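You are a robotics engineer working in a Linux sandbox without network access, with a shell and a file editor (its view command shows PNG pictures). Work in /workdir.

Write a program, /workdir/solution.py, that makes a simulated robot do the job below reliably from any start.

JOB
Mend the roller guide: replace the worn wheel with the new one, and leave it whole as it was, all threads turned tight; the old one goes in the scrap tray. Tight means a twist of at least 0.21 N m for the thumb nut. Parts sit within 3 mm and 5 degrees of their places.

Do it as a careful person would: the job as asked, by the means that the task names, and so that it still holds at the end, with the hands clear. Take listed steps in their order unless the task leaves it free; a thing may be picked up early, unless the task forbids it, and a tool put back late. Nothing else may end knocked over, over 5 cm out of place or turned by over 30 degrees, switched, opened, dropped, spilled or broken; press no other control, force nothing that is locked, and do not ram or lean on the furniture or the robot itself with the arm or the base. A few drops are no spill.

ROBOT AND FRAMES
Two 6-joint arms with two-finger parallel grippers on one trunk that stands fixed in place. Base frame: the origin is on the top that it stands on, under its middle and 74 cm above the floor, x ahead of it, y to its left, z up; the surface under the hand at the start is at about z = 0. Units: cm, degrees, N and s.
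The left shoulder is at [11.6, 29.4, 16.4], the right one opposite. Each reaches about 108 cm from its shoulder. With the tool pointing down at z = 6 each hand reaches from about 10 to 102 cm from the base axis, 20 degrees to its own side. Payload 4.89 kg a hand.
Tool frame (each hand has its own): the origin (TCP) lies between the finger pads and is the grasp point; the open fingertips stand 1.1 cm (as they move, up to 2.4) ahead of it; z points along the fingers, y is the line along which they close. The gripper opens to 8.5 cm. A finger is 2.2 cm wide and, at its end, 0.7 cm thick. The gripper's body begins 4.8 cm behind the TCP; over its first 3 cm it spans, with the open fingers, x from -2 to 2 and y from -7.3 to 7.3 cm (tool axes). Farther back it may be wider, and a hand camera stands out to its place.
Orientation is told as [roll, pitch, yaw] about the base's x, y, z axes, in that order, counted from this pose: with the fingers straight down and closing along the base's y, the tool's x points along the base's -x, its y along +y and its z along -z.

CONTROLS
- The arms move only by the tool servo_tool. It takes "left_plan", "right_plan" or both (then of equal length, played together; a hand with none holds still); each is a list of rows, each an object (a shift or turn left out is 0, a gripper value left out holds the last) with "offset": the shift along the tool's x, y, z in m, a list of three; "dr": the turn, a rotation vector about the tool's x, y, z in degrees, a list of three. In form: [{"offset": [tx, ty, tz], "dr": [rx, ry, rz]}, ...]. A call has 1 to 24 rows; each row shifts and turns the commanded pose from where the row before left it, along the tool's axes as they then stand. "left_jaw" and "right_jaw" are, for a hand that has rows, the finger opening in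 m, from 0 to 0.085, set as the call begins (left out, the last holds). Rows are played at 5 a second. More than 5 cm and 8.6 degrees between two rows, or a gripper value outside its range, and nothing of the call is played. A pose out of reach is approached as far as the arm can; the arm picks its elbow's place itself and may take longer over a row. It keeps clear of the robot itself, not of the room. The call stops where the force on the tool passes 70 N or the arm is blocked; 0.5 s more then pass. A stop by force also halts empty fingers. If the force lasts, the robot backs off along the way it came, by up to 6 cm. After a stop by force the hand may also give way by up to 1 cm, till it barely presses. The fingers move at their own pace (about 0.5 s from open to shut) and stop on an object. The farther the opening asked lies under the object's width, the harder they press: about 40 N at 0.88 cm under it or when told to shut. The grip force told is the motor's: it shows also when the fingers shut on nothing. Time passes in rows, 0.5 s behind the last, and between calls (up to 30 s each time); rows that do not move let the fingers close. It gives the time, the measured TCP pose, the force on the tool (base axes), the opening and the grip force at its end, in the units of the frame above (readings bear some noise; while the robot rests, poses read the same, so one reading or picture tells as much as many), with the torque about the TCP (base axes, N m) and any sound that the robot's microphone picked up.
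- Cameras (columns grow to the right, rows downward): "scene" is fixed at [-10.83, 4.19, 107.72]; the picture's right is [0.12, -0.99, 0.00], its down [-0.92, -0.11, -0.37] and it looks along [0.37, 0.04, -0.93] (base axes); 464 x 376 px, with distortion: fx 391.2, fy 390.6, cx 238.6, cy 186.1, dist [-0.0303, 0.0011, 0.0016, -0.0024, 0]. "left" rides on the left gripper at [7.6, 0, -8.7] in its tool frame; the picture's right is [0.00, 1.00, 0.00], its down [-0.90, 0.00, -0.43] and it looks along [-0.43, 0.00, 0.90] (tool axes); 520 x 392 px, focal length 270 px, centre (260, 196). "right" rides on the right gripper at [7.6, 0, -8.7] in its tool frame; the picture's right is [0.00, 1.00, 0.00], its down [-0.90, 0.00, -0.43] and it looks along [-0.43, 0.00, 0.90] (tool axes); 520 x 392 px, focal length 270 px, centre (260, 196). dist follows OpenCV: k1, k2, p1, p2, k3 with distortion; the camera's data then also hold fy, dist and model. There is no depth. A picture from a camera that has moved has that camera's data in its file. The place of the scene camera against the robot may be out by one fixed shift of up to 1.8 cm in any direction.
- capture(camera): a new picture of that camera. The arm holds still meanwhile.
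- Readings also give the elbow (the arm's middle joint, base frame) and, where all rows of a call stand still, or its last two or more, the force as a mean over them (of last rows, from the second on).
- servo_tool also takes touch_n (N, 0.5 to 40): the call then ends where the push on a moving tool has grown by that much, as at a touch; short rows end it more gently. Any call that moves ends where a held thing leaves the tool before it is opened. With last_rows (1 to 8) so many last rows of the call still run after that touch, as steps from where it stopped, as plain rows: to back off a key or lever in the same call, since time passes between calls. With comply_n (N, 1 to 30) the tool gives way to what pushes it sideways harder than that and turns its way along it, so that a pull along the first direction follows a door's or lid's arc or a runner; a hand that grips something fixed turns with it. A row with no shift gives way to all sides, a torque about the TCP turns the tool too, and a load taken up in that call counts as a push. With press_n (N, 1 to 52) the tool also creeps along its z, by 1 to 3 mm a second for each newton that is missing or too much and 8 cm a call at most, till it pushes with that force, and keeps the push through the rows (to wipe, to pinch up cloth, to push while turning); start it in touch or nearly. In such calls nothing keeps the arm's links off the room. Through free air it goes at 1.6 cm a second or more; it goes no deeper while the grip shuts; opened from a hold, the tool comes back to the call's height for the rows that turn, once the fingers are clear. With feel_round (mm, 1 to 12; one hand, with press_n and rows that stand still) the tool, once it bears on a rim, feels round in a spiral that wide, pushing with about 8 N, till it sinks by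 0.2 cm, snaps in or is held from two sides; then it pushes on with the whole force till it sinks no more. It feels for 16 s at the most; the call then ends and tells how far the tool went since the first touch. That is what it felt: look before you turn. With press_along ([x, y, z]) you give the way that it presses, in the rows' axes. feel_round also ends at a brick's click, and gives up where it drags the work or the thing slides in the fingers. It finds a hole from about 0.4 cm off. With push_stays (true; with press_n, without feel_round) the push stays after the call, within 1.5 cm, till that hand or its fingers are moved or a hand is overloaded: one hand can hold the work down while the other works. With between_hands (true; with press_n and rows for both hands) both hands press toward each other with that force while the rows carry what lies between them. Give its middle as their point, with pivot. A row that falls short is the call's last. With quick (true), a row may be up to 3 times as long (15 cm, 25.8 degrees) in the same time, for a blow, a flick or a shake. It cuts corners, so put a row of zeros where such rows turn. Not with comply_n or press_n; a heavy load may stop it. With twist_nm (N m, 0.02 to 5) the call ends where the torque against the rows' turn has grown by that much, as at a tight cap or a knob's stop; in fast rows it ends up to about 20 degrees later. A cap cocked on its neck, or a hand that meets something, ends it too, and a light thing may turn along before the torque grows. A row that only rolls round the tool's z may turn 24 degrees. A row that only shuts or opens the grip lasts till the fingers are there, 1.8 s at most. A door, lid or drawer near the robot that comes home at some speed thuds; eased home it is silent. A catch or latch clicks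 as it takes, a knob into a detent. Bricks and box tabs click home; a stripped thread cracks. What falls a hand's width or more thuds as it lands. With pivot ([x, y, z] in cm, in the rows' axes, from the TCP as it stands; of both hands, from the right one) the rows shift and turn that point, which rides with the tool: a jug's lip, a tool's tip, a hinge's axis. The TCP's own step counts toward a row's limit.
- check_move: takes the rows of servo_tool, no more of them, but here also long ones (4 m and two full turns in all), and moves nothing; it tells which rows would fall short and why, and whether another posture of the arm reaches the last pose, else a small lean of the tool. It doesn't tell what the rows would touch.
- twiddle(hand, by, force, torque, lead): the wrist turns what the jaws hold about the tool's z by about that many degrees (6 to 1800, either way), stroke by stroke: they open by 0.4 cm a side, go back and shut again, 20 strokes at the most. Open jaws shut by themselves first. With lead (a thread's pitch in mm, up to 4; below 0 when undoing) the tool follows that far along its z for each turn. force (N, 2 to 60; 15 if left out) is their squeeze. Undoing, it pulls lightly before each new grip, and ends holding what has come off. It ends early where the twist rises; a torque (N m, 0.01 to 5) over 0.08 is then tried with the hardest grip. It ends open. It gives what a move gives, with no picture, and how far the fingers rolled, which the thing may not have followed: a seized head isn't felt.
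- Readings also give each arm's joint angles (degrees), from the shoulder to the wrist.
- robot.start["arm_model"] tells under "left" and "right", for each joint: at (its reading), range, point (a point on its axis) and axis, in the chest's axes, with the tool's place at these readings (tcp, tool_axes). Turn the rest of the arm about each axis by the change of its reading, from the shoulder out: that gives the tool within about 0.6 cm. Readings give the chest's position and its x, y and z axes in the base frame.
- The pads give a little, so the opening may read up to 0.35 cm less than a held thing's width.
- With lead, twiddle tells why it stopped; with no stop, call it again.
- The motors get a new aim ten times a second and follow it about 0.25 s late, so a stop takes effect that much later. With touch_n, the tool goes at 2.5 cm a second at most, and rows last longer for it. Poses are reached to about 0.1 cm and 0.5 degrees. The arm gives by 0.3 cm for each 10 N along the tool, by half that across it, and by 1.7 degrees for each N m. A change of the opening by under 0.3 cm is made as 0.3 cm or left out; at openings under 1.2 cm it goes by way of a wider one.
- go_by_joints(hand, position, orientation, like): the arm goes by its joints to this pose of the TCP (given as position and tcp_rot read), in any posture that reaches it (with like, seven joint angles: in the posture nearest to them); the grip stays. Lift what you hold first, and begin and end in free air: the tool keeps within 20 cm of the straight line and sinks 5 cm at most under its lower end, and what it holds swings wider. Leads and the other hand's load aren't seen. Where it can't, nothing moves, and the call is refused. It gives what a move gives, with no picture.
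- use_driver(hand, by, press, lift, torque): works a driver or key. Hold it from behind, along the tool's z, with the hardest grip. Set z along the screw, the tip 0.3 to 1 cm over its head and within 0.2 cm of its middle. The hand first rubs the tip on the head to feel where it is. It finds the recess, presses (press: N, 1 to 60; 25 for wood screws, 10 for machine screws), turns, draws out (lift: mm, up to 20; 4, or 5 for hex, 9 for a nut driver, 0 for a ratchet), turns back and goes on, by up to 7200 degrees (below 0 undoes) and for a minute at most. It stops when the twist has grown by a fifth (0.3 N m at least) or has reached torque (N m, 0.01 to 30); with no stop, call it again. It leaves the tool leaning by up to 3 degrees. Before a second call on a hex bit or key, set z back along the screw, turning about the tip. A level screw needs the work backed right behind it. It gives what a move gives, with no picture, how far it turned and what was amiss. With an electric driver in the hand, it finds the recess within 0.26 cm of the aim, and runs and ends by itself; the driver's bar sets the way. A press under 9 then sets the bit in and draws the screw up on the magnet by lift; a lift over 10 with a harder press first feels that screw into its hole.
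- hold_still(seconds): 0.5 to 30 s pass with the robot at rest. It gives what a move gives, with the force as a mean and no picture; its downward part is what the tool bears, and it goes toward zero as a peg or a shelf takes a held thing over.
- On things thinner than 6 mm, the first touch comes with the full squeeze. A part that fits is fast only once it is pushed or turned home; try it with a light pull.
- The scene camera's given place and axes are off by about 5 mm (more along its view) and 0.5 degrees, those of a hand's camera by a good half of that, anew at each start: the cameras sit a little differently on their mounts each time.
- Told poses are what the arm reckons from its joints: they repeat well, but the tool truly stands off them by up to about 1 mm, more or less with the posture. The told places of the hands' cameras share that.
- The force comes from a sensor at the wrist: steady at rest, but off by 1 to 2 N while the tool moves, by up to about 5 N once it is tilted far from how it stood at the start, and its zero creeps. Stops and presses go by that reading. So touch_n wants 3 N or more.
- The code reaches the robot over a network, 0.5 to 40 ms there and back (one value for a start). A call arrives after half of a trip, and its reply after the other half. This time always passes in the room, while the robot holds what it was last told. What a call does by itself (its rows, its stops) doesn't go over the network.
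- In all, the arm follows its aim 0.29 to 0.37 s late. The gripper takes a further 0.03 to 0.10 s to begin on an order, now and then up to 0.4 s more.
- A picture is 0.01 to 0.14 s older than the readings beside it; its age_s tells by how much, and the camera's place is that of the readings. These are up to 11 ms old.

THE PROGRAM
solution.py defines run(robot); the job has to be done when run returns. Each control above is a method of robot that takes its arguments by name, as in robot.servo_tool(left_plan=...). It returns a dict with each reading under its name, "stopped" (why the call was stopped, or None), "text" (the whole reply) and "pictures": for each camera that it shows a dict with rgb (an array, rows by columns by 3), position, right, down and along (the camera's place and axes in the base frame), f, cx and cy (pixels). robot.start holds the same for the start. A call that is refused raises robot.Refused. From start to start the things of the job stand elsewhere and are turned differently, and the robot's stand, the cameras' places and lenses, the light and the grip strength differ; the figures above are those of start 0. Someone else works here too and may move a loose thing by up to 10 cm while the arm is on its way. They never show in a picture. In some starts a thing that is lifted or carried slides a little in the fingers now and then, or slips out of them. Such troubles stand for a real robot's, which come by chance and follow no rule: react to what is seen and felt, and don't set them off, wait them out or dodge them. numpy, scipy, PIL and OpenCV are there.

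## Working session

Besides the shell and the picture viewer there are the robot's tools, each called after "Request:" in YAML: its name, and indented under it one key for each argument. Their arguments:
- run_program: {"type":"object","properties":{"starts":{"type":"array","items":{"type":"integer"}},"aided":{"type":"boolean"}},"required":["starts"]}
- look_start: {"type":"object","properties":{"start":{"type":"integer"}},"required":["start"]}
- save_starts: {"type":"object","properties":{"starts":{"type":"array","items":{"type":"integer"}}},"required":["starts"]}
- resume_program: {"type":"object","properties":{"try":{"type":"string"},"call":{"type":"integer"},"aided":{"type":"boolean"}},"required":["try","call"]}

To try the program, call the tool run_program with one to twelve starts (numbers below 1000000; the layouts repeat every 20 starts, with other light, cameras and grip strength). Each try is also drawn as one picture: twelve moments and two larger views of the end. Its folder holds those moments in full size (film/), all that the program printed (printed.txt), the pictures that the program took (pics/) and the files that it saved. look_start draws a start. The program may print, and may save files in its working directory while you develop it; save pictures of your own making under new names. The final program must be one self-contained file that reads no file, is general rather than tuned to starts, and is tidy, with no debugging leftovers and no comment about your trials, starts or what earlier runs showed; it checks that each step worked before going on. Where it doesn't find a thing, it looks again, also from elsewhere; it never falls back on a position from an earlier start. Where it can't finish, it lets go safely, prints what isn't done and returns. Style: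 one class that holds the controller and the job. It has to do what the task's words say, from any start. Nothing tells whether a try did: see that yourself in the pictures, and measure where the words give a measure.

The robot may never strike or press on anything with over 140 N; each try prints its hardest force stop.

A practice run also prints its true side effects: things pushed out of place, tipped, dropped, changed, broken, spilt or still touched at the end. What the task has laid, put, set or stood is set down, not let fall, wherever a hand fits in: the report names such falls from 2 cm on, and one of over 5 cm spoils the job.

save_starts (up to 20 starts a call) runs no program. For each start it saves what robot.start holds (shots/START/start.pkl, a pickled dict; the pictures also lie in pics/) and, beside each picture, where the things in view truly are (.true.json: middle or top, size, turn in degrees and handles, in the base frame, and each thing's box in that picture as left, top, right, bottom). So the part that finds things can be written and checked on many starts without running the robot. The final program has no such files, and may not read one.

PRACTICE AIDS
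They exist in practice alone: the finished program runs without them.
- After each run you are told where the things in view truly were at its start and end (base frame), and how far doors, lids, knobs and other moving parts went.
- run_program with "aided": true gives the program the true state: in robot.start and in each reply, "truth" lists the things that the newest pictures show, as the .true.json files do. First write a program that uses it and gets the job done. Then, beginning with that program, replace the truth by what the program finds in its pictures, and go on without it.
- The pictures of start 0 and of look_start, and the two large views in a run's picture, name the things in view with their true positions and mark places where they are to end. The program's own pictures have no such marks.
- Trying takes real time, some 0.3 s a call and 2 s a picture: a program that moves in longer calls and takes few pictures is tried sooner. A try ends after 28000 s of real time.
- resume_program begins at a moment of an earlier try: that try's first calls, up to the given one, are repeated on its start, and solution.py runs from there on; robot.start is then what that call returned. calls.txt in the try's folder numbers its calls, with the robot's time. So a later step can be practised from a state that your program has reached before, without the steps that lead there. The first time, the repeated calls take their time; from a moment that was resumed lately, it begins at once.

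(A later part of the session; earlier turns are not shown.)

Request:
run_program:
  starts: [1]
  aided: true

```text
start 1: the program ran to its end; ended at 29 s after 42 calls; force stops 0; side effects: lg nut0 is still touched; picture: runs/002_start1/film.png
truly, at the start (base frame, cm): wheel middle [26.5, 12.4, 3.0], turned -90.0 degrees; black spacer middle [26.5, 12.4, 5.0], turned -90.0 degrees; wheel middle [26.5, 12.4, 7.0], turned -90.0 degrees; wheel middle [35.1, 19.1, 1.1], turned 40.0 degrees; wheel middle [26.5, 5.0, 7.0], turned -90.0 degrees; wheel middle [26.5, -2.4, 3.0], turned -90.0 degrees; wheel middle [26.5, -2.4, 7.0], turned -90.0 degrees; tie bar middle [26.5, 5.0, 8.8], turned -90.0 degrees; thumb nut middle [26.5, 18.2, 10.6], turned -90.0 degrees; thumb nut middle [26.5, -8.2, 10.6], turned -90.0 degrees; worn wheel middle [26.5, 5.0, 3.0], turned -90.0 degrees; leaflet middle [53.8, -0.2, 13.3], turned -98.0 degrees; tape measure middle [64.0, -47.0, 3.3], turned -70.0 degrees; scrap tray middle [22.5, -22.8, 1.8], turned -102.0 degrees
truly, at the end (base frame, cm): wheel middle [26.5, 12.4, 3.0], turned -90.0 degrees; black spacer middle [26.5, 12.4, 5.0], turned -90.0 degrees; wheel middle [26.5, 12.4, 7.0], turned -90.0 degrees; wheel middle [35.1, 19.1, 1.1], turned 40.0 degrees; black spacer middle [26.5, 5.0, 5.0], turned -90.0 degrees; wheel middle [26.5, 5.0, 7.0], turned -90.0 degrees; wheel middle [26.5, -2.4, 3.0], turned -90.0 degrees; wheel middle [26.5, -2.4, 7.0], turned -90.0 degrees; tie bar middle [26.5, 5.0, 8.8], turned -90.0 degrees; thumb nut middle [26.5, 18.2, 10.6], turned -55.0 degrees; thumb nut middle [26.5, -8.2, 10.6], turned -90.0 degrees; worn wheel middle [26.5, 5.0, 3.0], turned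 -90.0 degrees; scrap top [22.5, -22.8, 0.4], turned -102.0 degrees; guide base middle [26.5, 5.0, 5.1], turned -90.0 degrees; leaflet middle [53.8, -0.2, 13.3], turned -98.0 degrees; scrap tray middle [22.5, -22.8, 1.8], turned -102.0 degrees
 'centre': [26.5, 12.4, 5.0], 'size': [2.2, 2.2, 1.8], 'yaw': -90.0, 'tilt': 0, 'foot_top_z': [4.1, 5.9]}, {'name': 'wheel', 'centre': [26.5, 12.4, 7.0], 'size': [5.2, 5.2, 2.2], 'yaw': -90.0, 'tilt': 0, 'foot_top_z': [5.9, 8.1]}, {'name': 'wheel', 'centre': [35.1, 19.1, 1.1], 'size': [5.2, 5.2, 2.2], 'yaw': 40.0, 'tilt': 0, 'foot_top_z': [0.0, 2.2]}, {'name': 'wheel', 'centre': [26.5, 5.0, 7.0], 'size': [5.2, 5.2, 2.2], 'yaw': -90.0, 'tilt': 0, 'foot_top_z': [5.9, 8.1]}, {'name': 'wheel', 'centre': [26.5, -2.4, 3.0], 'size': [5.2, 5.2, 2.2], 'yaw': -90.0, 'tilt': 0, 'foot_top_z': [1.9, 4.1]}, {'name': 'wheel', 'centre': [26.5, -2.4, 7.0], 'size': [5.2, 5.2, 2.2], 'yaw': -90.0, 'tilt': 0, 'foot_top_z': [5.9, 8.1]}, {'name': 'tie bar', 'centre': [26.5, 5.0, 8.8], 'size': [30.0, 2.8, 1.2], 'yaw': -90.0, 'tilt': 0, 'foot_top_z': [8.2, 9.4]}, {'name': 'thumb nut', 'centre': [26.5, 18.2, 10.6], 'size': [3.1, 3.1, 2.4], 'yaw': -90.0, 'tilt': 0, 'foot_top_z': [9.4, 11.8]}, {'name': 'thumb nut', 'centre': [26.5, -8.2, 10.6], 'size': [3.1, 3.1, 2.4], 'yaw': -90.0, 'tilt': 0, 'foot_top_z': [9.4, 11.8]}, {'name': 'worn wheel', 'centre': [26.5, 5.0, 3.0], 'size': [5.2, 5.2, 2.2], 'yaw': -90.0, 'tilt': 0, 'foot_top_z': [1.9, 4.1]}, {'name': 'scrap', 'top': [22.5, -22.8, 0.4], 'size': [13.4, 10.4], 'yaw': -102.0}, {'name': 'guide base', 'centre': [26.5, 5.0, 5.1], 'size': [31.0, 6.4, 10.2], 'yaw': -90.0, 'tilt': 0, 'foot_top_z': [0.0, 10.2]}, {'name': 'leaflet', 'centre': [53.8, -0.2, 13.3], 'size': [42.0, 19.3, 26.5], 'yaw': -98.0, 'tilt': 0, 'foot_top_z':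 [0.0, 26.5]}, {'name': 'scrap tray', 'centre': [22.5, -22.8, 1.8], 'size': [14.0, 11.0, 3.5], 'yaw': -102.0, 'tilt': 0, 'foot_top_z': [0.0, 3.5]}], 'pictures': {}}
time_s: 28.5
left_position: [35.32, 19.0, 7.26]
left_tcp_rot: [-1.0, -0.1, -89.7]
left_contact_force: [9.6, -1.8, 7.4]
left_wrist_torque: [-0.02, 0.85, 0.24]
left_gripper_width: 8.48
left_gripper_force: 0.0
left_joint angles: [16.7, -4.3, 0.0, 138.1, 132.9, 89.6, -73.0]
left_elbow: [2.7, 42.2, 58.79]
right_position: [30.0, -24.94, 28.0]
right_tcp_rot: [-0.1, 0.0, 0.2]
right_contact_force: [-0.1, 0.8, -0.6]
right_wrist_torque: [-0.12, 0.0, 0.01]
right_gripper_width: 8.52
right_gripper_force: 0.1
right_joint angles: [8.4, -32.7, 0.0, 122.6, 89.9, 90.1, 8.2]
right_elbow: [-16.79, -44.59, 52.19]
left joints allow a turn about the tool's z of: [100.0, -240.0]
chest position: [0.03, 0.01, 16.41]
chest axes: [[1.0, 0.0, 0.0], [0.0, 1.0, 0.0], [0.0, 0.0, 1.0]] []
```

View /workdir/runs/002_start1/film.png

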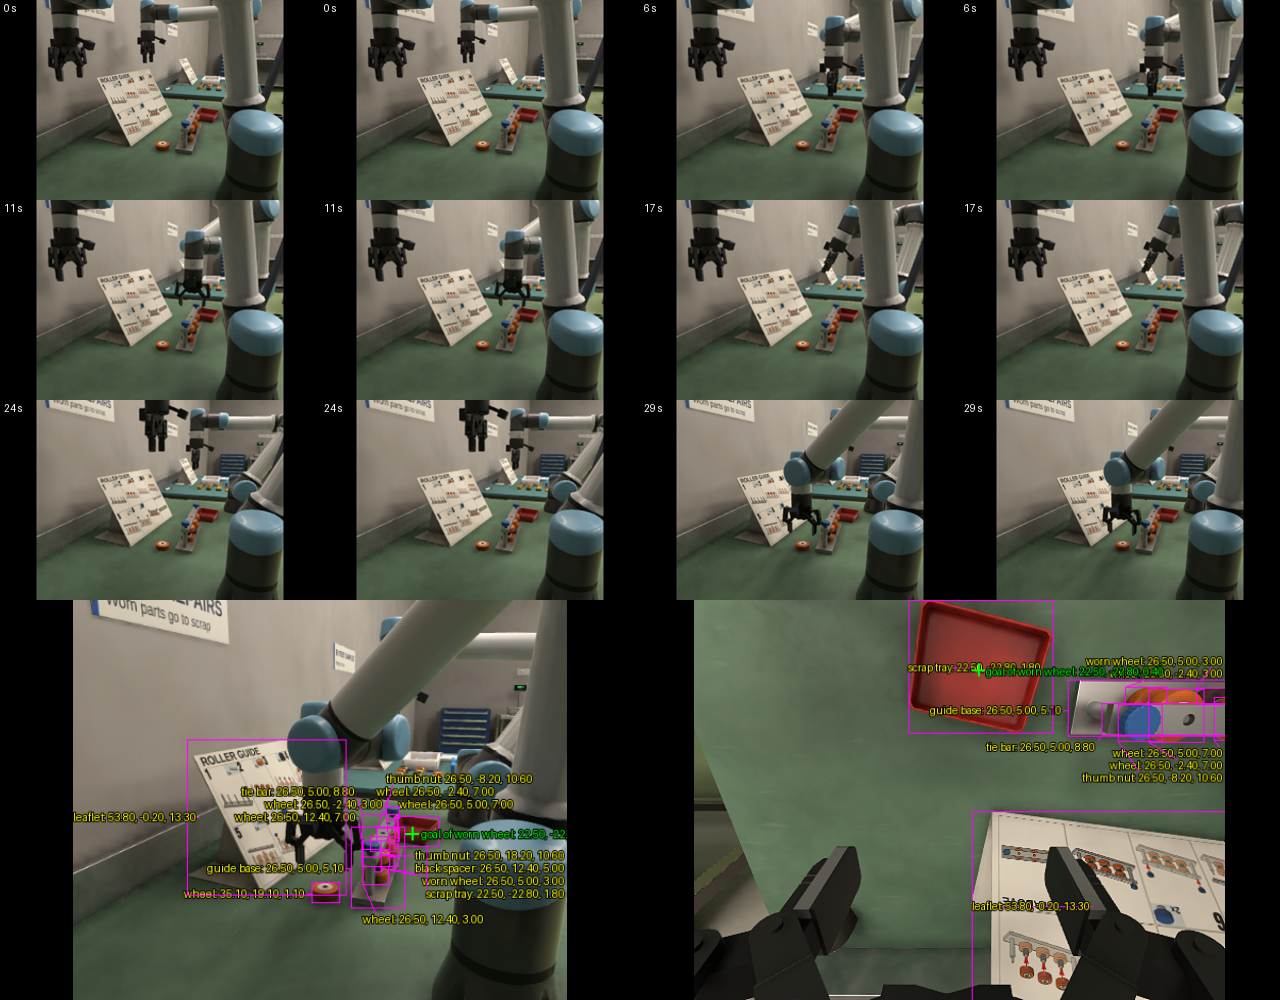

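```bash
cd /workdir && ls -R runs/ | head -80; cat runs/002_start1/calls.txt | cut -c1-200 | head -50; cut -c1-600 runs/002_start1/printed.txt | head -120
```

```text
runs/:
002_start1

runs/002_start1:
calls.txt
film
film.png
pics
printed.txt
solution.py

runs/002_start1/film:
00_0s.png
01_0s.png
02_6s.png
03_6s.png
04_11s.png
05_11s.png
06_17s.png
07_17s.png
08_24s.png
09_24s.png
10_29s.png
11_29s.png

runs/002_start1/pics:
000_left.json
000_left.png
000_right.json
000_right.png
000_scene.json
000_scene.png
007_right.json
007_right.png
011_right.json
011_right.png
014_right.json
014_right.png
017_right.json
017_right.png
021_right.json
021_right.png
024_right.json
024_right.png
030_right.json
030_right.png
040_right.json
040_right.png
043_left.json
043_left.png
046_left.json
046_left.png
1 0.0 s check_move
2 1.1 s servo_tool
3 1.1 s check_move
4 3.1 s servo_tool
5 3.1 s check_move
6 4.7 s servo_tool
7 4.7 s capture
8 4.7 s check_move
9 6.1 s servo_tool
10 6.1 s capture
11 6.2 s check_move
12 7.2 s servo_tool
13 7.2 s capture
14 7.2 s check_move
15 10.2 s servo_tool
16 10.2 s capture
17 10.2 s check_move
18 11.2 s servo_tool
19 11.3 s capture
20 11.3 s check_move
21 12.7 s servo_tool
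22 12.7 s capture
23 12.7 s check_move
24 15.7 s servo_tool
25 15.7 s check_move
26 17.1 s servo_tool
27 17.2 s capture
28 17.2 s check_move
29 18.6 s servo_tool
30 18.6 s check_move
31 19.8 s servo_tool
32 19.8 s check_move
33 22.0 s servo_tool
34 22.1 s check_move
35 23.7 s servo_tool
36 23.7 s capture
37 23.7 s check_move
38 25.5 s servo_tool
39 25.5 s capture
40 25.5 s check_move
41 28.5 s servo_tool
42 28.5 s capture
['Refused', 'start']
CHECK {'stopped': None, 'text': 'every row is in reach', 'every row is in reach': '', 'truth': [{'name': 'wheel', 'centre': [26.5, 12.4, 3.0], 'size': [5.2, 5.2, 2.2], 'yaw': -90.0, 'tilt': 0, 'foot_top_z': [1.9, 4.1]}, {'name': 'black spacer', 'centre': [26.5, 12.4, 5.0], 'size': [2.2, 2.2, 1.8], 'yaw': -90.0, 'tilt': 0, 'foot_top_z': [4.1, 5.9]}, {'name': 'wheel', 'centre': [26.5, 12.4, 7.0], 'size': [5.2, 5.2, 2.2], 'yaw': -90.0, 'tilt': 0, 'foot_top_z': [5.9, 8.1]}, {'name': 'wheel', 'centre': [35.1, 19.1, 1.1], 'size': [5.2, 5.2, 2.2], 'yaw': 40.0, 'tilt': 0, 'foot_top_z': [0.0, 2.2]}, {'
time_s: 1.1
left_position: [62.68, 33.04, 28.98]
left_tcp_rot: [0.0, 0.0, 0.0]
left_contact_force: [0.1, -0.3, 0.2]
left_wrist_torque: [0.04, 0.01, 0.0]
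left_gripper_width: 8.52
left_gripper_force: 0.1
left_joint angles: [-4.5, 9.4, 0.0, 88.1, 97.5, 90.0, -4.6]
left_elbow: [13.0, 41.89, 58.31]
right_position: [53.97, -15.04, 38.01]
right_tcp_rot: [0.0, 0.0, 0.0]
right_contact_force: [-0.3, 0.2, -0.6]
right_wrist_torque: [-0.04, -0.03, 0.0]
right_gripper_width: 8.52
right_gripper_force: 0.1
right_joint angles: [15.3, 5.8, 0.0, 79.0, 84.9, 90.0, 15.3]
right_elbow: [10.0, -40.18, 58.68]
right joints allow a turn about the tool's z of: [160.0, -190.0]
chest position: [0.03, 0.01, 16.41]
chest axes: [[1.0, 0.0, 0.0], [0.0, 1.0, 0.0], [0.0, 0.0, 1.0]] []
CHECK {'stopped': None, 'text': 'every row is in reach', 'every row is in reach': '', 'truth': [{'name': 'wheel', 'centre': [26.5, 12.4, 3.0], 'size': [5.2, 5.2, 2.2], 'yaw': -90.0, 'tilt': 0, 'foot_top_z': [1.9, 4.1]}, {'name': 'black spacer', 'centre': [26.5, 12.4, 5.0], 'size': [2.2, 2.2, 1.8], 'yaw': -90.0, 'tilt': 0, 'foot_top_z': [4.1, 5.9]}, {'name': 'wheel', 'centre': [26.5, 12.4, 7.0], 'size': [5.2, 5.2, 2.2], 'yaw': -90.0, 'tilt': 0, 'foot_top_z': [5.9, 8.1]}, {'name': 'wheel', 'centre': [35.1, 19.1, 1.1], 'size': [5.2, 5.2, 2.2], 'yaw': 40.0, 'tilt': 0, 'foot_top_z': [0.0, 2.2]}, {'
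time_s: 3.1
left_position: [62.68, 33.04, 28.99]
left_tcp_rot: [0.0, 0.0, 0.0]
left_contact_force: [-0.1, -0.1, 0.0]
left_wrist_torque: [0.0, -0.01, -0.01]
left_gripper_width: 8.52
left_gripper_force: 0.2
left_joint angles: [-4.5, 9.4, 0.0, 88.1, 97.5, 90.0, -4.6]
left_elbow: [13.0, 41.79, 58.3]
right_position: [30.06, -14.88, 34.03]
right_tcp_rot: [0.0, -0.1, 0.0]
right_contact_force: [0.3, 0.5, -0.5]
right_wrist_torque: [-0.08, 0.07, 0.02]
right_gripper_width: 8.52
right_gripper_force: 0.0
right_joint angles: [26.7, -21.4, 0.0, 108.1, 86.9, 90.1, 26.8]
right_elbow: [-8.19, -48.41, 56.0]
right joints allow a turn about the tool's z of: [140.0, -200.0]
chest position: [0.03, 0.01, 16.41]
chest axes: [[1.0, -0.0001, 0.0], [0.0001, 1.0, 0.0], [0.0, 0.0, 1.0]] []
CHECK {'stopped': None, 'text': 'every row is in reach', 'every row is in reach': '', 'truth': [{'name': 'wheel', 'centre': [26.5, 12.4, 3.0], 'size': [5.2, 5.2, 2.2], 'yaw': -90.0, 'tilt': 0, 'foot_top_z': [1.9, 4.1]}, {'name': 'black spacer', 'centre': [26.5, 12.4, 5.0], 'size': [2.2, 2.2, 1.8], 'yaw': -90.0, 'tilt': 0, 'foot_top_z': [4.1, 5.9]}, {'name': 'wheel', 'centre': [26.5, 12.4, 7.0], 'size': [5.2, 5.2, 2.2], 'yaw': -90.0, 'tilt': 0, 'foot_top_z': [5.9, 8.1]}, {'name': 'wheel', 'centre': [35.1, 19.1, 1.1], 'size': [5.2, 5.2, 2.2], 'yaw': 40.0, 'tilt': 0, 'foot_top_z': [0.0, 2.2]}, {'
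time_s: 4.7
left_position: [62.68, 33.04, 28.99]
left_tcp_rot: [0.0, 0.0, 0.0]
left_contact_force: [-0.4, -0.1, 0.1]
left_wrist_torque: [0.02, -0.05, 0.0]
left_gripper_width: 8.52
left_gripper_force: 0.1
left_joint angles: [-4.5, 9.4, 0.0, 88.1, 97.5, 90.0, -4.6]
left_elbow: [13.0, 41.91, 58.33]
right_position: [30.02, 5.02, 33.89]
right_tcp_rot: [-0.3, 0.0, 0.0]
right_contact_force: [-0.3, -0.2, -0.2]
right_wrist_torque: [0.04, -0.01, 0.01]
right_gripper_width: 8.52
right_gripper_force: 0.0
right_joint angles: [48.3, 2.7, 0.0, 88.4, 90.9, 90.2, 48.3]
right_elbow: [6.82, -40.09, 58.91]
right joints allow a turn about the tool's z of: [120.0, -220.0]
chest position: [0.03, 0.01, 16.41]
chest axes: [[1.0, 0.0001, 0.0], [-0.0001, 1.0, 0.0], [0.0, 0.0, 1.0]] []
{'stopped': None, 'text': 'taken', 'taken': '', 'truth': [{'name': 'wheel', 'centre': [26.5, 12.4, 3.0], 'size': [5.2, 5.2, 2.2], 'yaw': -90.0, 'tilt': 0, 'foot_top_z': [1.9, 4.1]}, {'name': 'black spacer', 'centre': [26.5, 12.4, 5.0], 'size': [2.2, 2.2, 1.8], 'yaw': -90.0, 'tilt': 0, 'foot_top_z': [4.1, 5.9]}, {'name': 'wheel', 'centre': [26.5, 12.4, 7.0], 'size': [5.2, 5.2, 2.2], 'yaw': -90.0, 'tilt': 0, 'foot_top_z': [5.9, 8.1]}, {'name': 'wheel', 'centre': [35.1, 19.1, 1.1], 'size': [5.2, 5.2, 2.2], 'yaw': 40.0, 'tilt': 0, 'foot_top_z': [0.0, 2.2]}, {'name': 'wheel', 'centre': [26.5, 5.0, 
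CHECK {'stopped': None, 'text': 'every row is in reach', 'every row is in reach': '', 'truth': [{'name': 'wheel', 'centre': [26.5, 12.4, 3.0], 'size': [5.2, 5.2, 2.2], 'yaw': -90.0, 'tilt': 0, 'foot_top_z': [1.9, 4.1]}, {'name': 'black spacer', 'centre': [26.5, 12.4, 5.0], 'size': [2.2, 2.2, 1.8], 'yaw': -90.0, 'tilt': 0, 'foot_top_z': [4.1, 5.9]}, {'name': 'wheel', 'centre': [26.5, 12.4, 7.0], 'size': [5.2, 5.2, 2.2], 'yaw': -90.0, 'tilt': 0, 'foot_top_z': [5.9, 8.1]}, {'name': 'wheel', 'centre': [35.1, 19.1, 1.1], 'size': [5.2, 5.2, 2.2], 'yaw': 40.0, 'tilt': 0, 'foot_top_z': [0.0, 2.2]}, {'
time_s: 6.1
left_position: [62.68, 33.03, 28.99]
left_tcp_rot: [0.0, 0.0, 0.0]
left_contact_force: [-0.3, 0.1, 0.0]
left_wrist_torque: [-0.01, -0.04, 0.0]
left_gripper_width: 8.52
left_gripper_force: 0.1
left_joint angles: [-4.5, 9.4, 0.0, 88.1, 97.5, 90.0, -4.6]
left_elbow: [13.02, 41.79, 58.28]
right_position: [26.47, 5.04, 20.06]
right_tcp_rot: [0.0, 0.1, 0.0]
right_contact_force: [-0.5, -0.3, 0.5]
right_wrist_torque: [0.05, -0.06, 0.0]
right_gripper_width: 8.52
right_gripper_force: 0.1
right_joint angles: [51.3, 4.2, 0.0, 107.5, 111.7, 89.9, 51.3]
right_elbow: [7.41, -39.1, 58.82]
right joints allow a turn about the tool's z of: [120.0, -220.0]
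chest position: [0.03, 0.01, 16.41]
chest axes: [[1.0, 0.0, 0.0], [0.0, 1.0, 0.0], [0.0, 0.0, 1.0]] []
CHECK {'stopped': None, 'text': 'every row is in reach', 'every row is in reach': '', 'truth': [{'name': 'wheel', 'centre': [26.5, 12.4, 3.0], 'size': [5.2, 5.2, 2.2], 'yaw': -90.0, 'tilt': 0, 'foot_top_z': [1.9, 4.1]}, {'name': 'black spacer', 'centre': [26.5, 12.4, 5.0], 'size': [2.2, 2.2, 1.8], 'yaw': -90.0, 'tilt': 0, 'foot_top_z': [4.1, 5.9]}, {'name': 'wheel', 'centre': [26.5, 12.4, 7.0], 'size': [5.2, 5.2, 2.2], 'yaw': -90.0, 'tilt': 0, 'foot_top_z': [5.9, 8.1]}, {'name': 'wheel', 'centre': [35.1, 19.1, 1.1], 'size': [5.2, 5.2, 2.2], 'yaw': 40.0, 'tilt': 0, 'foot_top_z': [0.0, 2.2]}, {'
time_s: 7.2
left_position: [62.68, 33.03, 28.99]
left_tcp_rot: [0.0, 0.0, 0.0]
left_contact_force: [-0.4, -0.2, 0.0]
left_wrist_torque: [0.01, -0.05, 0.0]
left_gripper_width: 8.52
left_gripper_force: 0.0
left_joint angles: [-4.5, 9.4, 0.0, 88.1, 97.6, 90.0, -4.6]
left_elbow: [13.02, 41.79, 58.28]
right_position: [26.54, 5.04, 15.05]
right_tcp_rot: [0.2, 0.3, 0.0]
right_contact_force: [-0.4, 0.4, 0.1]
right_wrist_torque: [-0.05, -0.03, 0.0]
right_gripper_width: 8.52
right_gripper_force: 0.0
right_joint angles: [51.1, 7.3, 0.0, 112.2, 119.5, 89.7, 51.1]
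right_elbow: [8.81, -37.41, 58.6]
right joints allow a turn about the tool's z of: [120.0, -220.0]
chest position: [0.03, 0.01, 16.41]
chest axes: [[1.0, 0.0, 0.0], [0.0, 1.0, 0.0], [0.0, 0.0, 1.0]] []
CHECK {'stopped': None, 'text': 'every row is in reach', 'every row is in reach': '', 'truth': [{'name': 'wheel', 'centre': [26.5, 12.4, 3.0], 'size': [5.2, 5.2, 2.2], 'yaw': -90.0, 'tilt': 0, 'foot_top_z': [1.9, 4.1]}, {'name': 'black spacer', 'centre': [26.5, 12.4, 5.0], 'size': [2.2, 2.2, 1.8], 'yaw': -90.0, 'tilt': 0, 'foot_top_z': [4.1, 5.9]}, {'name': 'wheel', 'centre': [26.5, 12.4, 7.0], 'size': [5.2, 5.2, 2.2], 'yaw': -90.0, 'tilt': 0, 'foot_top_z': [5.9, 8.1]}, {'name': 'wheel', 'centre': [35.1, 19.1, 1.1], 'size': [5.2, 5.2, 2.2], 'yaw': 40.0, 'tilt': 0, 'foot_top_z': [0.0, 2.2]}, {'
time_s: 10.2
left_position: [62.68, 33.03, 28.99]
left_tcp_rot: [0.0, 0.0, 0.0]
left_contact_force: [-0.2, -0.1, -0.1]
left_wrist_torque: [0.0, -0.02, 0.0]
left_gripper_width: 8.52
left_gripper_force: 0.0
left_joint angles: [-4.5, 9.4, 0.0, 88.1, 97.5, 90.0, -4.6]
left_elbow: [13.02, 41.79, 58.28]
right_position: [26.43, 4.99, 19.96]
right_tcp_rot: [-0.1, -0.1, 90.0]
right_contact_force: [-0.2, 0.2, -0.8]
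```

```bash
cd /workdir && cat > dev/mont.py <<'EOF'
import sys
from PIL import Image, ImageDraw
out=sys.argv[1]; cols=int(sys.argv[2]); sc=float(sys.argv[3]); fs=sys.argv[4:]
w,h=int(520*sc),int(392*sc)
W=Image.new('RGB',(w*cols,h*((len(fs)+cols-1)//cols)))
for i,f in enumerate(fs):
    im=Image.open(f).convert('RGB'); im=im.resize((int(im.width*sc),int(im.height*sc)),Image.BICUBIC)
    ImageDraw.Draw(im).text((3,3),'/'.join(f.split('/')[-3:]),fill=(255,255,0))
    W.paste(im,(w*(i%cols),h*(i//cols)))
W.save(out)
EOF
cd runs/002_start1/pics; python3 /workdir/dev/mont.py /workdir/dev/m.png 3 1.2 007_right.png 011_right.png 014_right.png 017_right.png 021_right.png 024_right.png 030_right.png 043_left.png 046_left.png
```

```text
(no output)
```

View /workdir/dev/m.png

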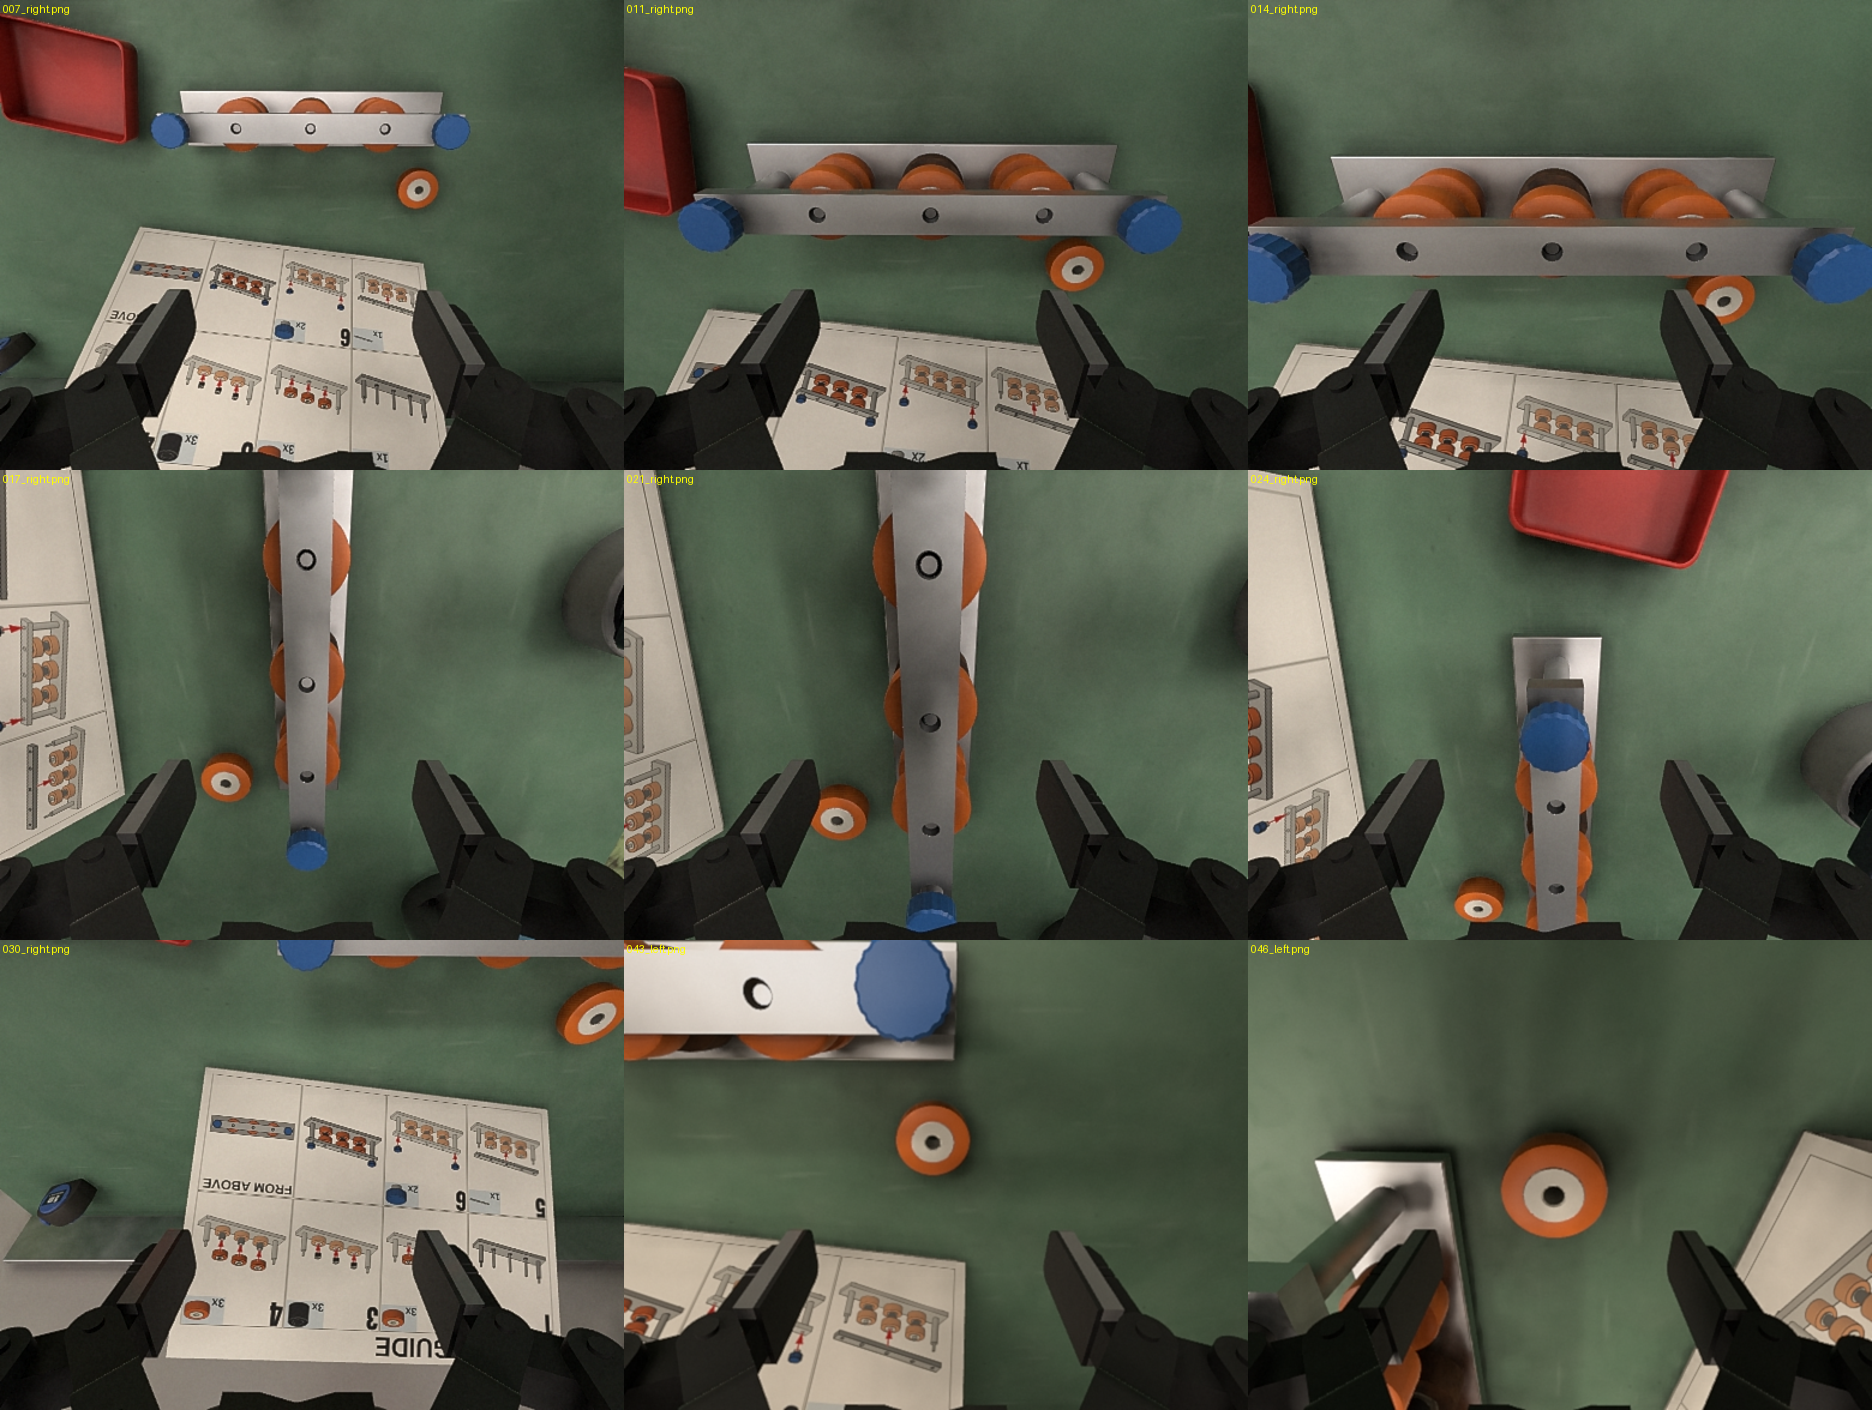

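```bash
cd /workdir && python3 -c "
from PIL import Image
p='runs/002_start1/pics/'
a=Image.open(p+'030_right.png').rotate(180).crop((50,30,370,300)).resize((1280,1080),Image.LANCZOS)
b=Image.open(p+'021_right.png').crop((190,20,320,392)).resize((390,1116),Image.LANCZOS)
W=Image.new('RGB',(1700,1116));W.paste(a,(0,0));W.paste(b,(1290,0));W.save('dev/m.png')
"
```

```text
(no output)
```

View /workdir/dev/m.png

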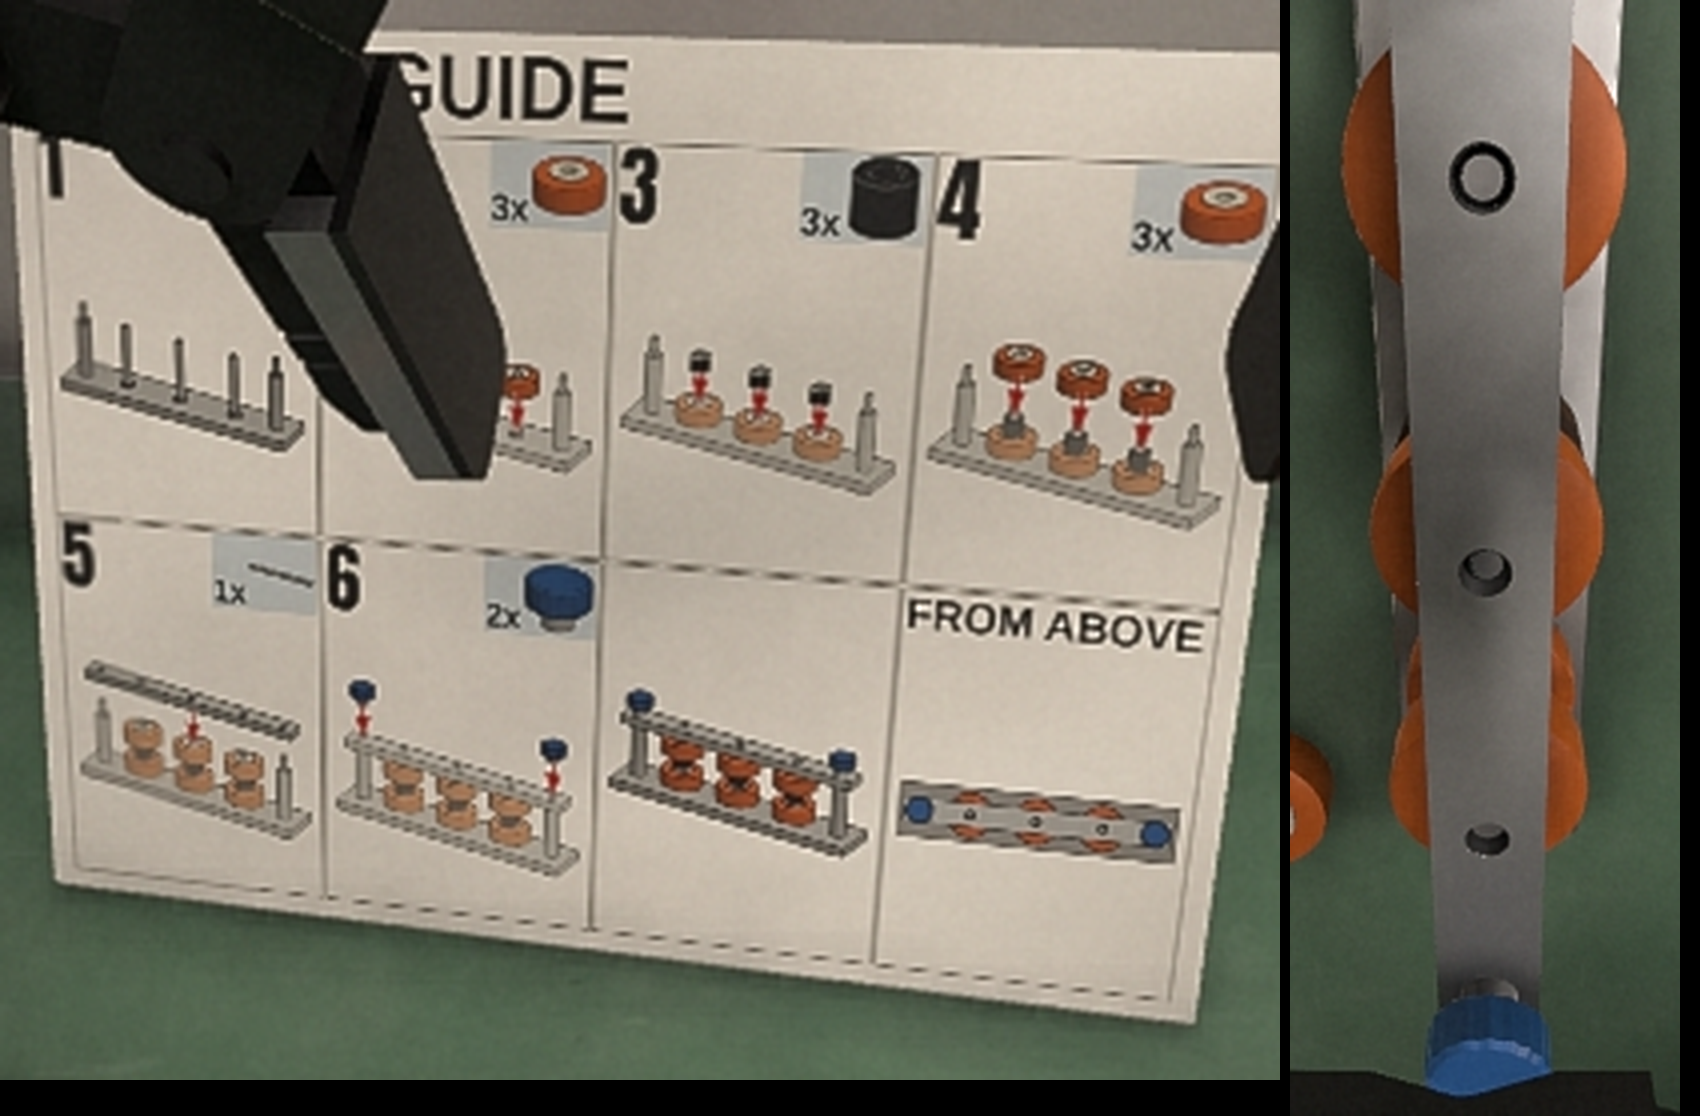

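```bash
cd /workdir && cat > dev/lib0.py <<'EOF'
import numpy as np, time, pickle
from scipy.spatial.transform import Rotation as Rot
R0=np.diag([-1.,1,-1])
def rot(rpy): return Rot.from_euler('xyz',rpy,degrees=True).as_matrix()@R0
def yw(a): return rot([0,0,a])
Z={'offset':[0,0,0],'dr':[0,0,0]}
class J:
    def __init__(s,robot):
        s.r=robot; s.st=robot.start; s.t0=time.time()
    def pose(s,h): return np.array(s.st[h+'_position']),rot(s.st[h+'_tcp_rot'])
    def rows(s,h,p,R,step=4.,frm=None):
        p0,Ra=frm or s.pose(h); p=np.array(p,float)
        rv=Rot.from_matrix(Ra.T@R).as_rotvec(degrees=True)
        n=int(max(1,np.ceil(np.linalg.norm(p-p0)/step),np.ceil(np.linalg.norm(rv)/8)))
        out=[];Rc=Ra
        for i in range(n):
            out.append({'offset':list(Rc.T@(p-p0)/n/100),'dr':list(rv/n)})
            Rc=Rc@Rot.from_rotvec(rv/n,degrees=True).as_matrix()
        return out
    def show(s,h,tag=''):
        st=s.st
        known=('time_s','left','right','chest')
        extra=[l for l in st['text'].split('\n') if not l.startswith(known)]
        print(tag,st['time_s'],h,st[h+'_position'],st[h+'_tcp_rot'],'F',st[h+'_contact_force'],'T',st[h+'_wrist_torque'],'w',st[h+'_gripper_width'],st[h+'_gripper_force'],'stop',st['stopped'],extra,flush=True)
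    def servo(s,h,rows,jaw=None,**k):
        if jaw is not None: k[h+'_jaw']=jaw/100
        while rows:
            s.st=s.r.servo_tool(**{h+'_plan':rows[:24]},**k); rows=rows[24:]
        s.show(h,'servo')
    def move(s,h,p,R,step=4.,still=0,**k):
        s.servo(h,s.rows(h,p,R,step)+[Z]*still,**k)
    def grip(s,h,w): s.servo(h,[Z]*3,jaw=w)
    def hold(s,h,t=0.5):
        s.st=s.r.hold_still(seconds=t); s.show(h,'hold')
    def tw(s,h,**k):
        s.st=s.r.twiddle(hand=h,**k); s.show(h,'twiddle %s'%k)
    def cap(s,c,names=()):
        r=s.r.capture(camera=c)
        for t in r.get('truth',[]):
            if t['name'] in names: print('   ',t['name'],t.get('centre'),t['yaw'],t.get('tilt'))
        return r
EOF
cat dev/lib0.py > solution.py; cat >> solution.py <<'EOF'
def run(robot):
    j=J(robot); h='right'
    j.move(h,[54,-15,38],yw(0)); j.hold(h); j.hold(h,2); j.servo(h,[Z]); 
    j.move(h,[26.5,-8.2,30],yw(0)); j.hold(h); j.hold(h,2); j.servo(h,[Z]); 
    j.move(h,[26.5,-8.2,16],yw(0),still=3,jaw=5); j.hold(h); j.hold(h,2); j.servo(h,[Z]); 
    j.move(h,[26.5,-8.2,16],yw(0),still=3); 
    j.move(h,[26.5,-8.2,16],yw(0),still=3); 
    j.move(h,[26.5,-8.2,12.6],yw(0),step=1,still=3); 
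    j.cap(h,['thumb nut'])
    j.grip(h,2.6)
    j.cap(h,['thumb nut']); j.cap('scene')
    j.tw(h,by=-360,force=25,lead=-1.0)
    j.cap(h,['thumb nut'])
    j.tw(h,by=-360,force=25,lead=-1.0)
    j.cap(h,['thumb nut'])
    j.tw(h,by=-720,force=25,lead=-1.0)
    j.cap(h,['thumb nut'])
    j.tw(h,by=-720,force=25,lead=-1.0)
    j.cap(h,['thumb nut'])
    print(j.st['text'])
EOF
```

```text
(no output)
```

Request:
run_program:
  starts: [1]
  aided: true

```text
start 1: the program ran to its end; ended at 210 s after 27 calls; force stops 0; side effects: lg nut1 is still touched; picture: runs/003_start1/film.png
truly, at the start (base frame, cm): wheel middle [26.5, 12.4, 3.0], turned -90.0 degrees; black spacer middle [26.5, 12.4, 5.0], turned -90.0 degrees; wheel middle [26.5, 12.4, 7.0], turned -90.0 degrees; wheel middle [35.1, 19.1, 1.1], turned 40.0 degrees; wheel middle [26.5, 5.0, 7.0], turned -90.0 degrees; wheel middle [26.5, -2.4, 3.0], turned -90.0 degrees; wheel middle [26.5, -2.4, 7.0], turned -90.0 degrees; tie bar middle [26.5, 5.0, 8.8], turned -90.0 degrees; thumb nut middle [26.5, 18.2, 10.6], turned -90.0 degrees; thumb nut middle [26.5, -8.2, 10.6], turned -90.0 degrees; worn wheel middle [26.5, 5.0, 3.0], turned -90.0 degrees; leaflet middle [53.8, -0.2, 13.3], turned -98.0 degrees; tape measure middle [64.0, -47.0, 3.3], turned -70.0 degrees; scrap tray middle [22.5, -22.8, 1.8], turned -102.0 degrees
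truly, at the end (base frame, cm): wheel middle [26.5, 12.4, 3.0], turned -90.0 degrees; black spacer middle [26.5, 12.4, 5.0], turned -90.0 degrees; wheel middle [26.5, 12.4, 7.0], turned -90.0 degrees; wheel middle [35.1, 19.1, 1.1], turned 40.0 degrees; wheel middle [26.4, 5.0, 7.0], turned -90.0 degrees; wheel middle [26.4, -2.4, 3.0], turned -90.0 degrees; wheel middle [26.4, -2.4, 7.0], turned -90.0 degrees; tie bar middle [26.4, 5.0, 8.8], turned -90.0 degrees; thumb nut middle [26.5, 18.2, 10.6], turned -90.0 degrees; thumb nut middle [26.4, -8.2, 11.9], turned -90.0 degrees; worn wheel middle [26.4, 5.0, 3.0], turned -90.0 degrees; scrap top [22.5, -22.8, 0.4], turned -102.0 degrees; guide base middle [26.4, 5.0, 5.1], turned -90.0 degrees; scrap tray middle [22.5, -22.8, 1.8], turned -102.0 degrees; leaflet middle [53.8, -0.2, 13.3], turned -98.0 degrees
.0, 0.0] F [-0.5, 0.3, 0.0] T [-0.04, -0.03, 0.01] w 5.01 0.0 stop None []
servo 23.1 right [26.44, -8.17, 12.6] [0.0, 0.0, 0.0] F [0.4, 0.4, 0.4] T [-0.07, 0.1, 0.0] w 5.01 0.0 stop None []
    thumb nut [26.5, 18.2, 10.6] -90.0 0
    thumb nut [26.5, -8.2, 10.6] -90.0 0
servo 25.1 right [26.44, -8.21, 12.61] [-0.1, 0.0, 0.0] F [1.4, -4.2, 1.3] T [0.0, 0.1, 0.02] w 3.12 19.6 stop None []
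    thumb nut [26.5, 18.2, 10.6] -90.0 0
    thumb nut [26.5, -8.2, 10.6] -90.0 0
twiddle {'by': -360, 'force': 25, 'lead': -1.0} 49.7 right [26.5, -8.21, 12.71] [0.3, -0.2, -179.7] F [0.1, 0.1, 0.1] T [-0.03, 0.03, 0.0] w 4.68 0.1 stop None ['fingers rolled: -360.0', 'strokes: 3']
    thumb nut [26.5, 18.2, 10.6] -90.0 0
    thumb nut [26.5, -8.2, 10.7] -90.0 0
twiddle {'by': -360, 'force': 25, 'lead': -1.0} 84.0 right [26.44, -8.27, 12.82] [-0.5, 0.2, -179.9] F [0.2, 0.5, -0.4] T [-0.08, 0.05, 0.01] w 4.6 0.0 stop None ['fingers rolled: -360.0', 'strokes: 3']
    thumb nut [26.5, 18.2, 10.6] -90.0 0
    thumb nut [26.4, -8.2, 10.9] -90.0 0
twiddle {'by': -720, 'force': 25, 'lead': -1.0} 148.0 right [26.37, -8.23, 13.09] [0.5, -0.2, 180.0] F [-0.1, 0.6, -1.1] T [-0.1, 0.04, 0.0] w 4.6 0.1 stop None ['fingers rolled: -720.0', 'strokes: 5']
    thumb nut [26.5, 18.2, 10.6] -90.0 0
    thumb nut [26.4, -8.2, 11.1] -90.0 0
twiddle {'by': -720, 'force': 25, 'lead': -1.0} 209.8 right [26.36, -8.25, 13.85] [0.7, -0.4, -179.8] F [-0.2, -0.1, -1.3] T [0.02, 0.01, 0.0] w 3.12 33.2 stop it has come off its thread and is still held ['fingers rolled: -720.0', 'strokes: 5', 'stopped: it has come off its thread and is still held']
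    thumb nut [26.5, 18.2, 10.6] -90.0 0
    thumb nut [26.4, -8.2, 11.9] -90.0 1
time_s: 209.8
left_position: [62.68, 33.04, 28.99]
left_tcp_rot: [0.0, 0.0, 0.0]
left_contact_force: [0.1, 0.1, 0.3]
left_wrist_torque: [-0.02, 0.01, -0.01]
left_gripper_width: 8.52
left_gripper_force: 0.1
left_joint angles: [-4.5, 9.4, 0.0, 88.1, 97.5, 90.0, -4.6]
left_elbow: [13.0, 41.89, 58.31]
right_position: [26.36, -8.25, 13.85]
right_tcp_rot: [0.7, -0.4, -179.8]
right_contact_force: [-0.2, -0.1, -1.3]
right_wrist_torque: [0.02, 0.01, 0.0]
right_gripper_width: 3.12
right_gripper_force: 33.2
right_joint angles: [39.2, -8.3, 0.0, 129.4, 120.4, 90.2, -141.0]
right_elbow: [0.8, -45.28, 58.5]
chest position: [0.03, 0.01, 16.41]
chest axes: [[1.0, 0.0, 0.0], [0.0, 1.0, 0.0], [0.0, 0.0, 1.0]]
fingers rolled: -720.0
strokes: 5
stopped: it has come off its thread and is still held
```

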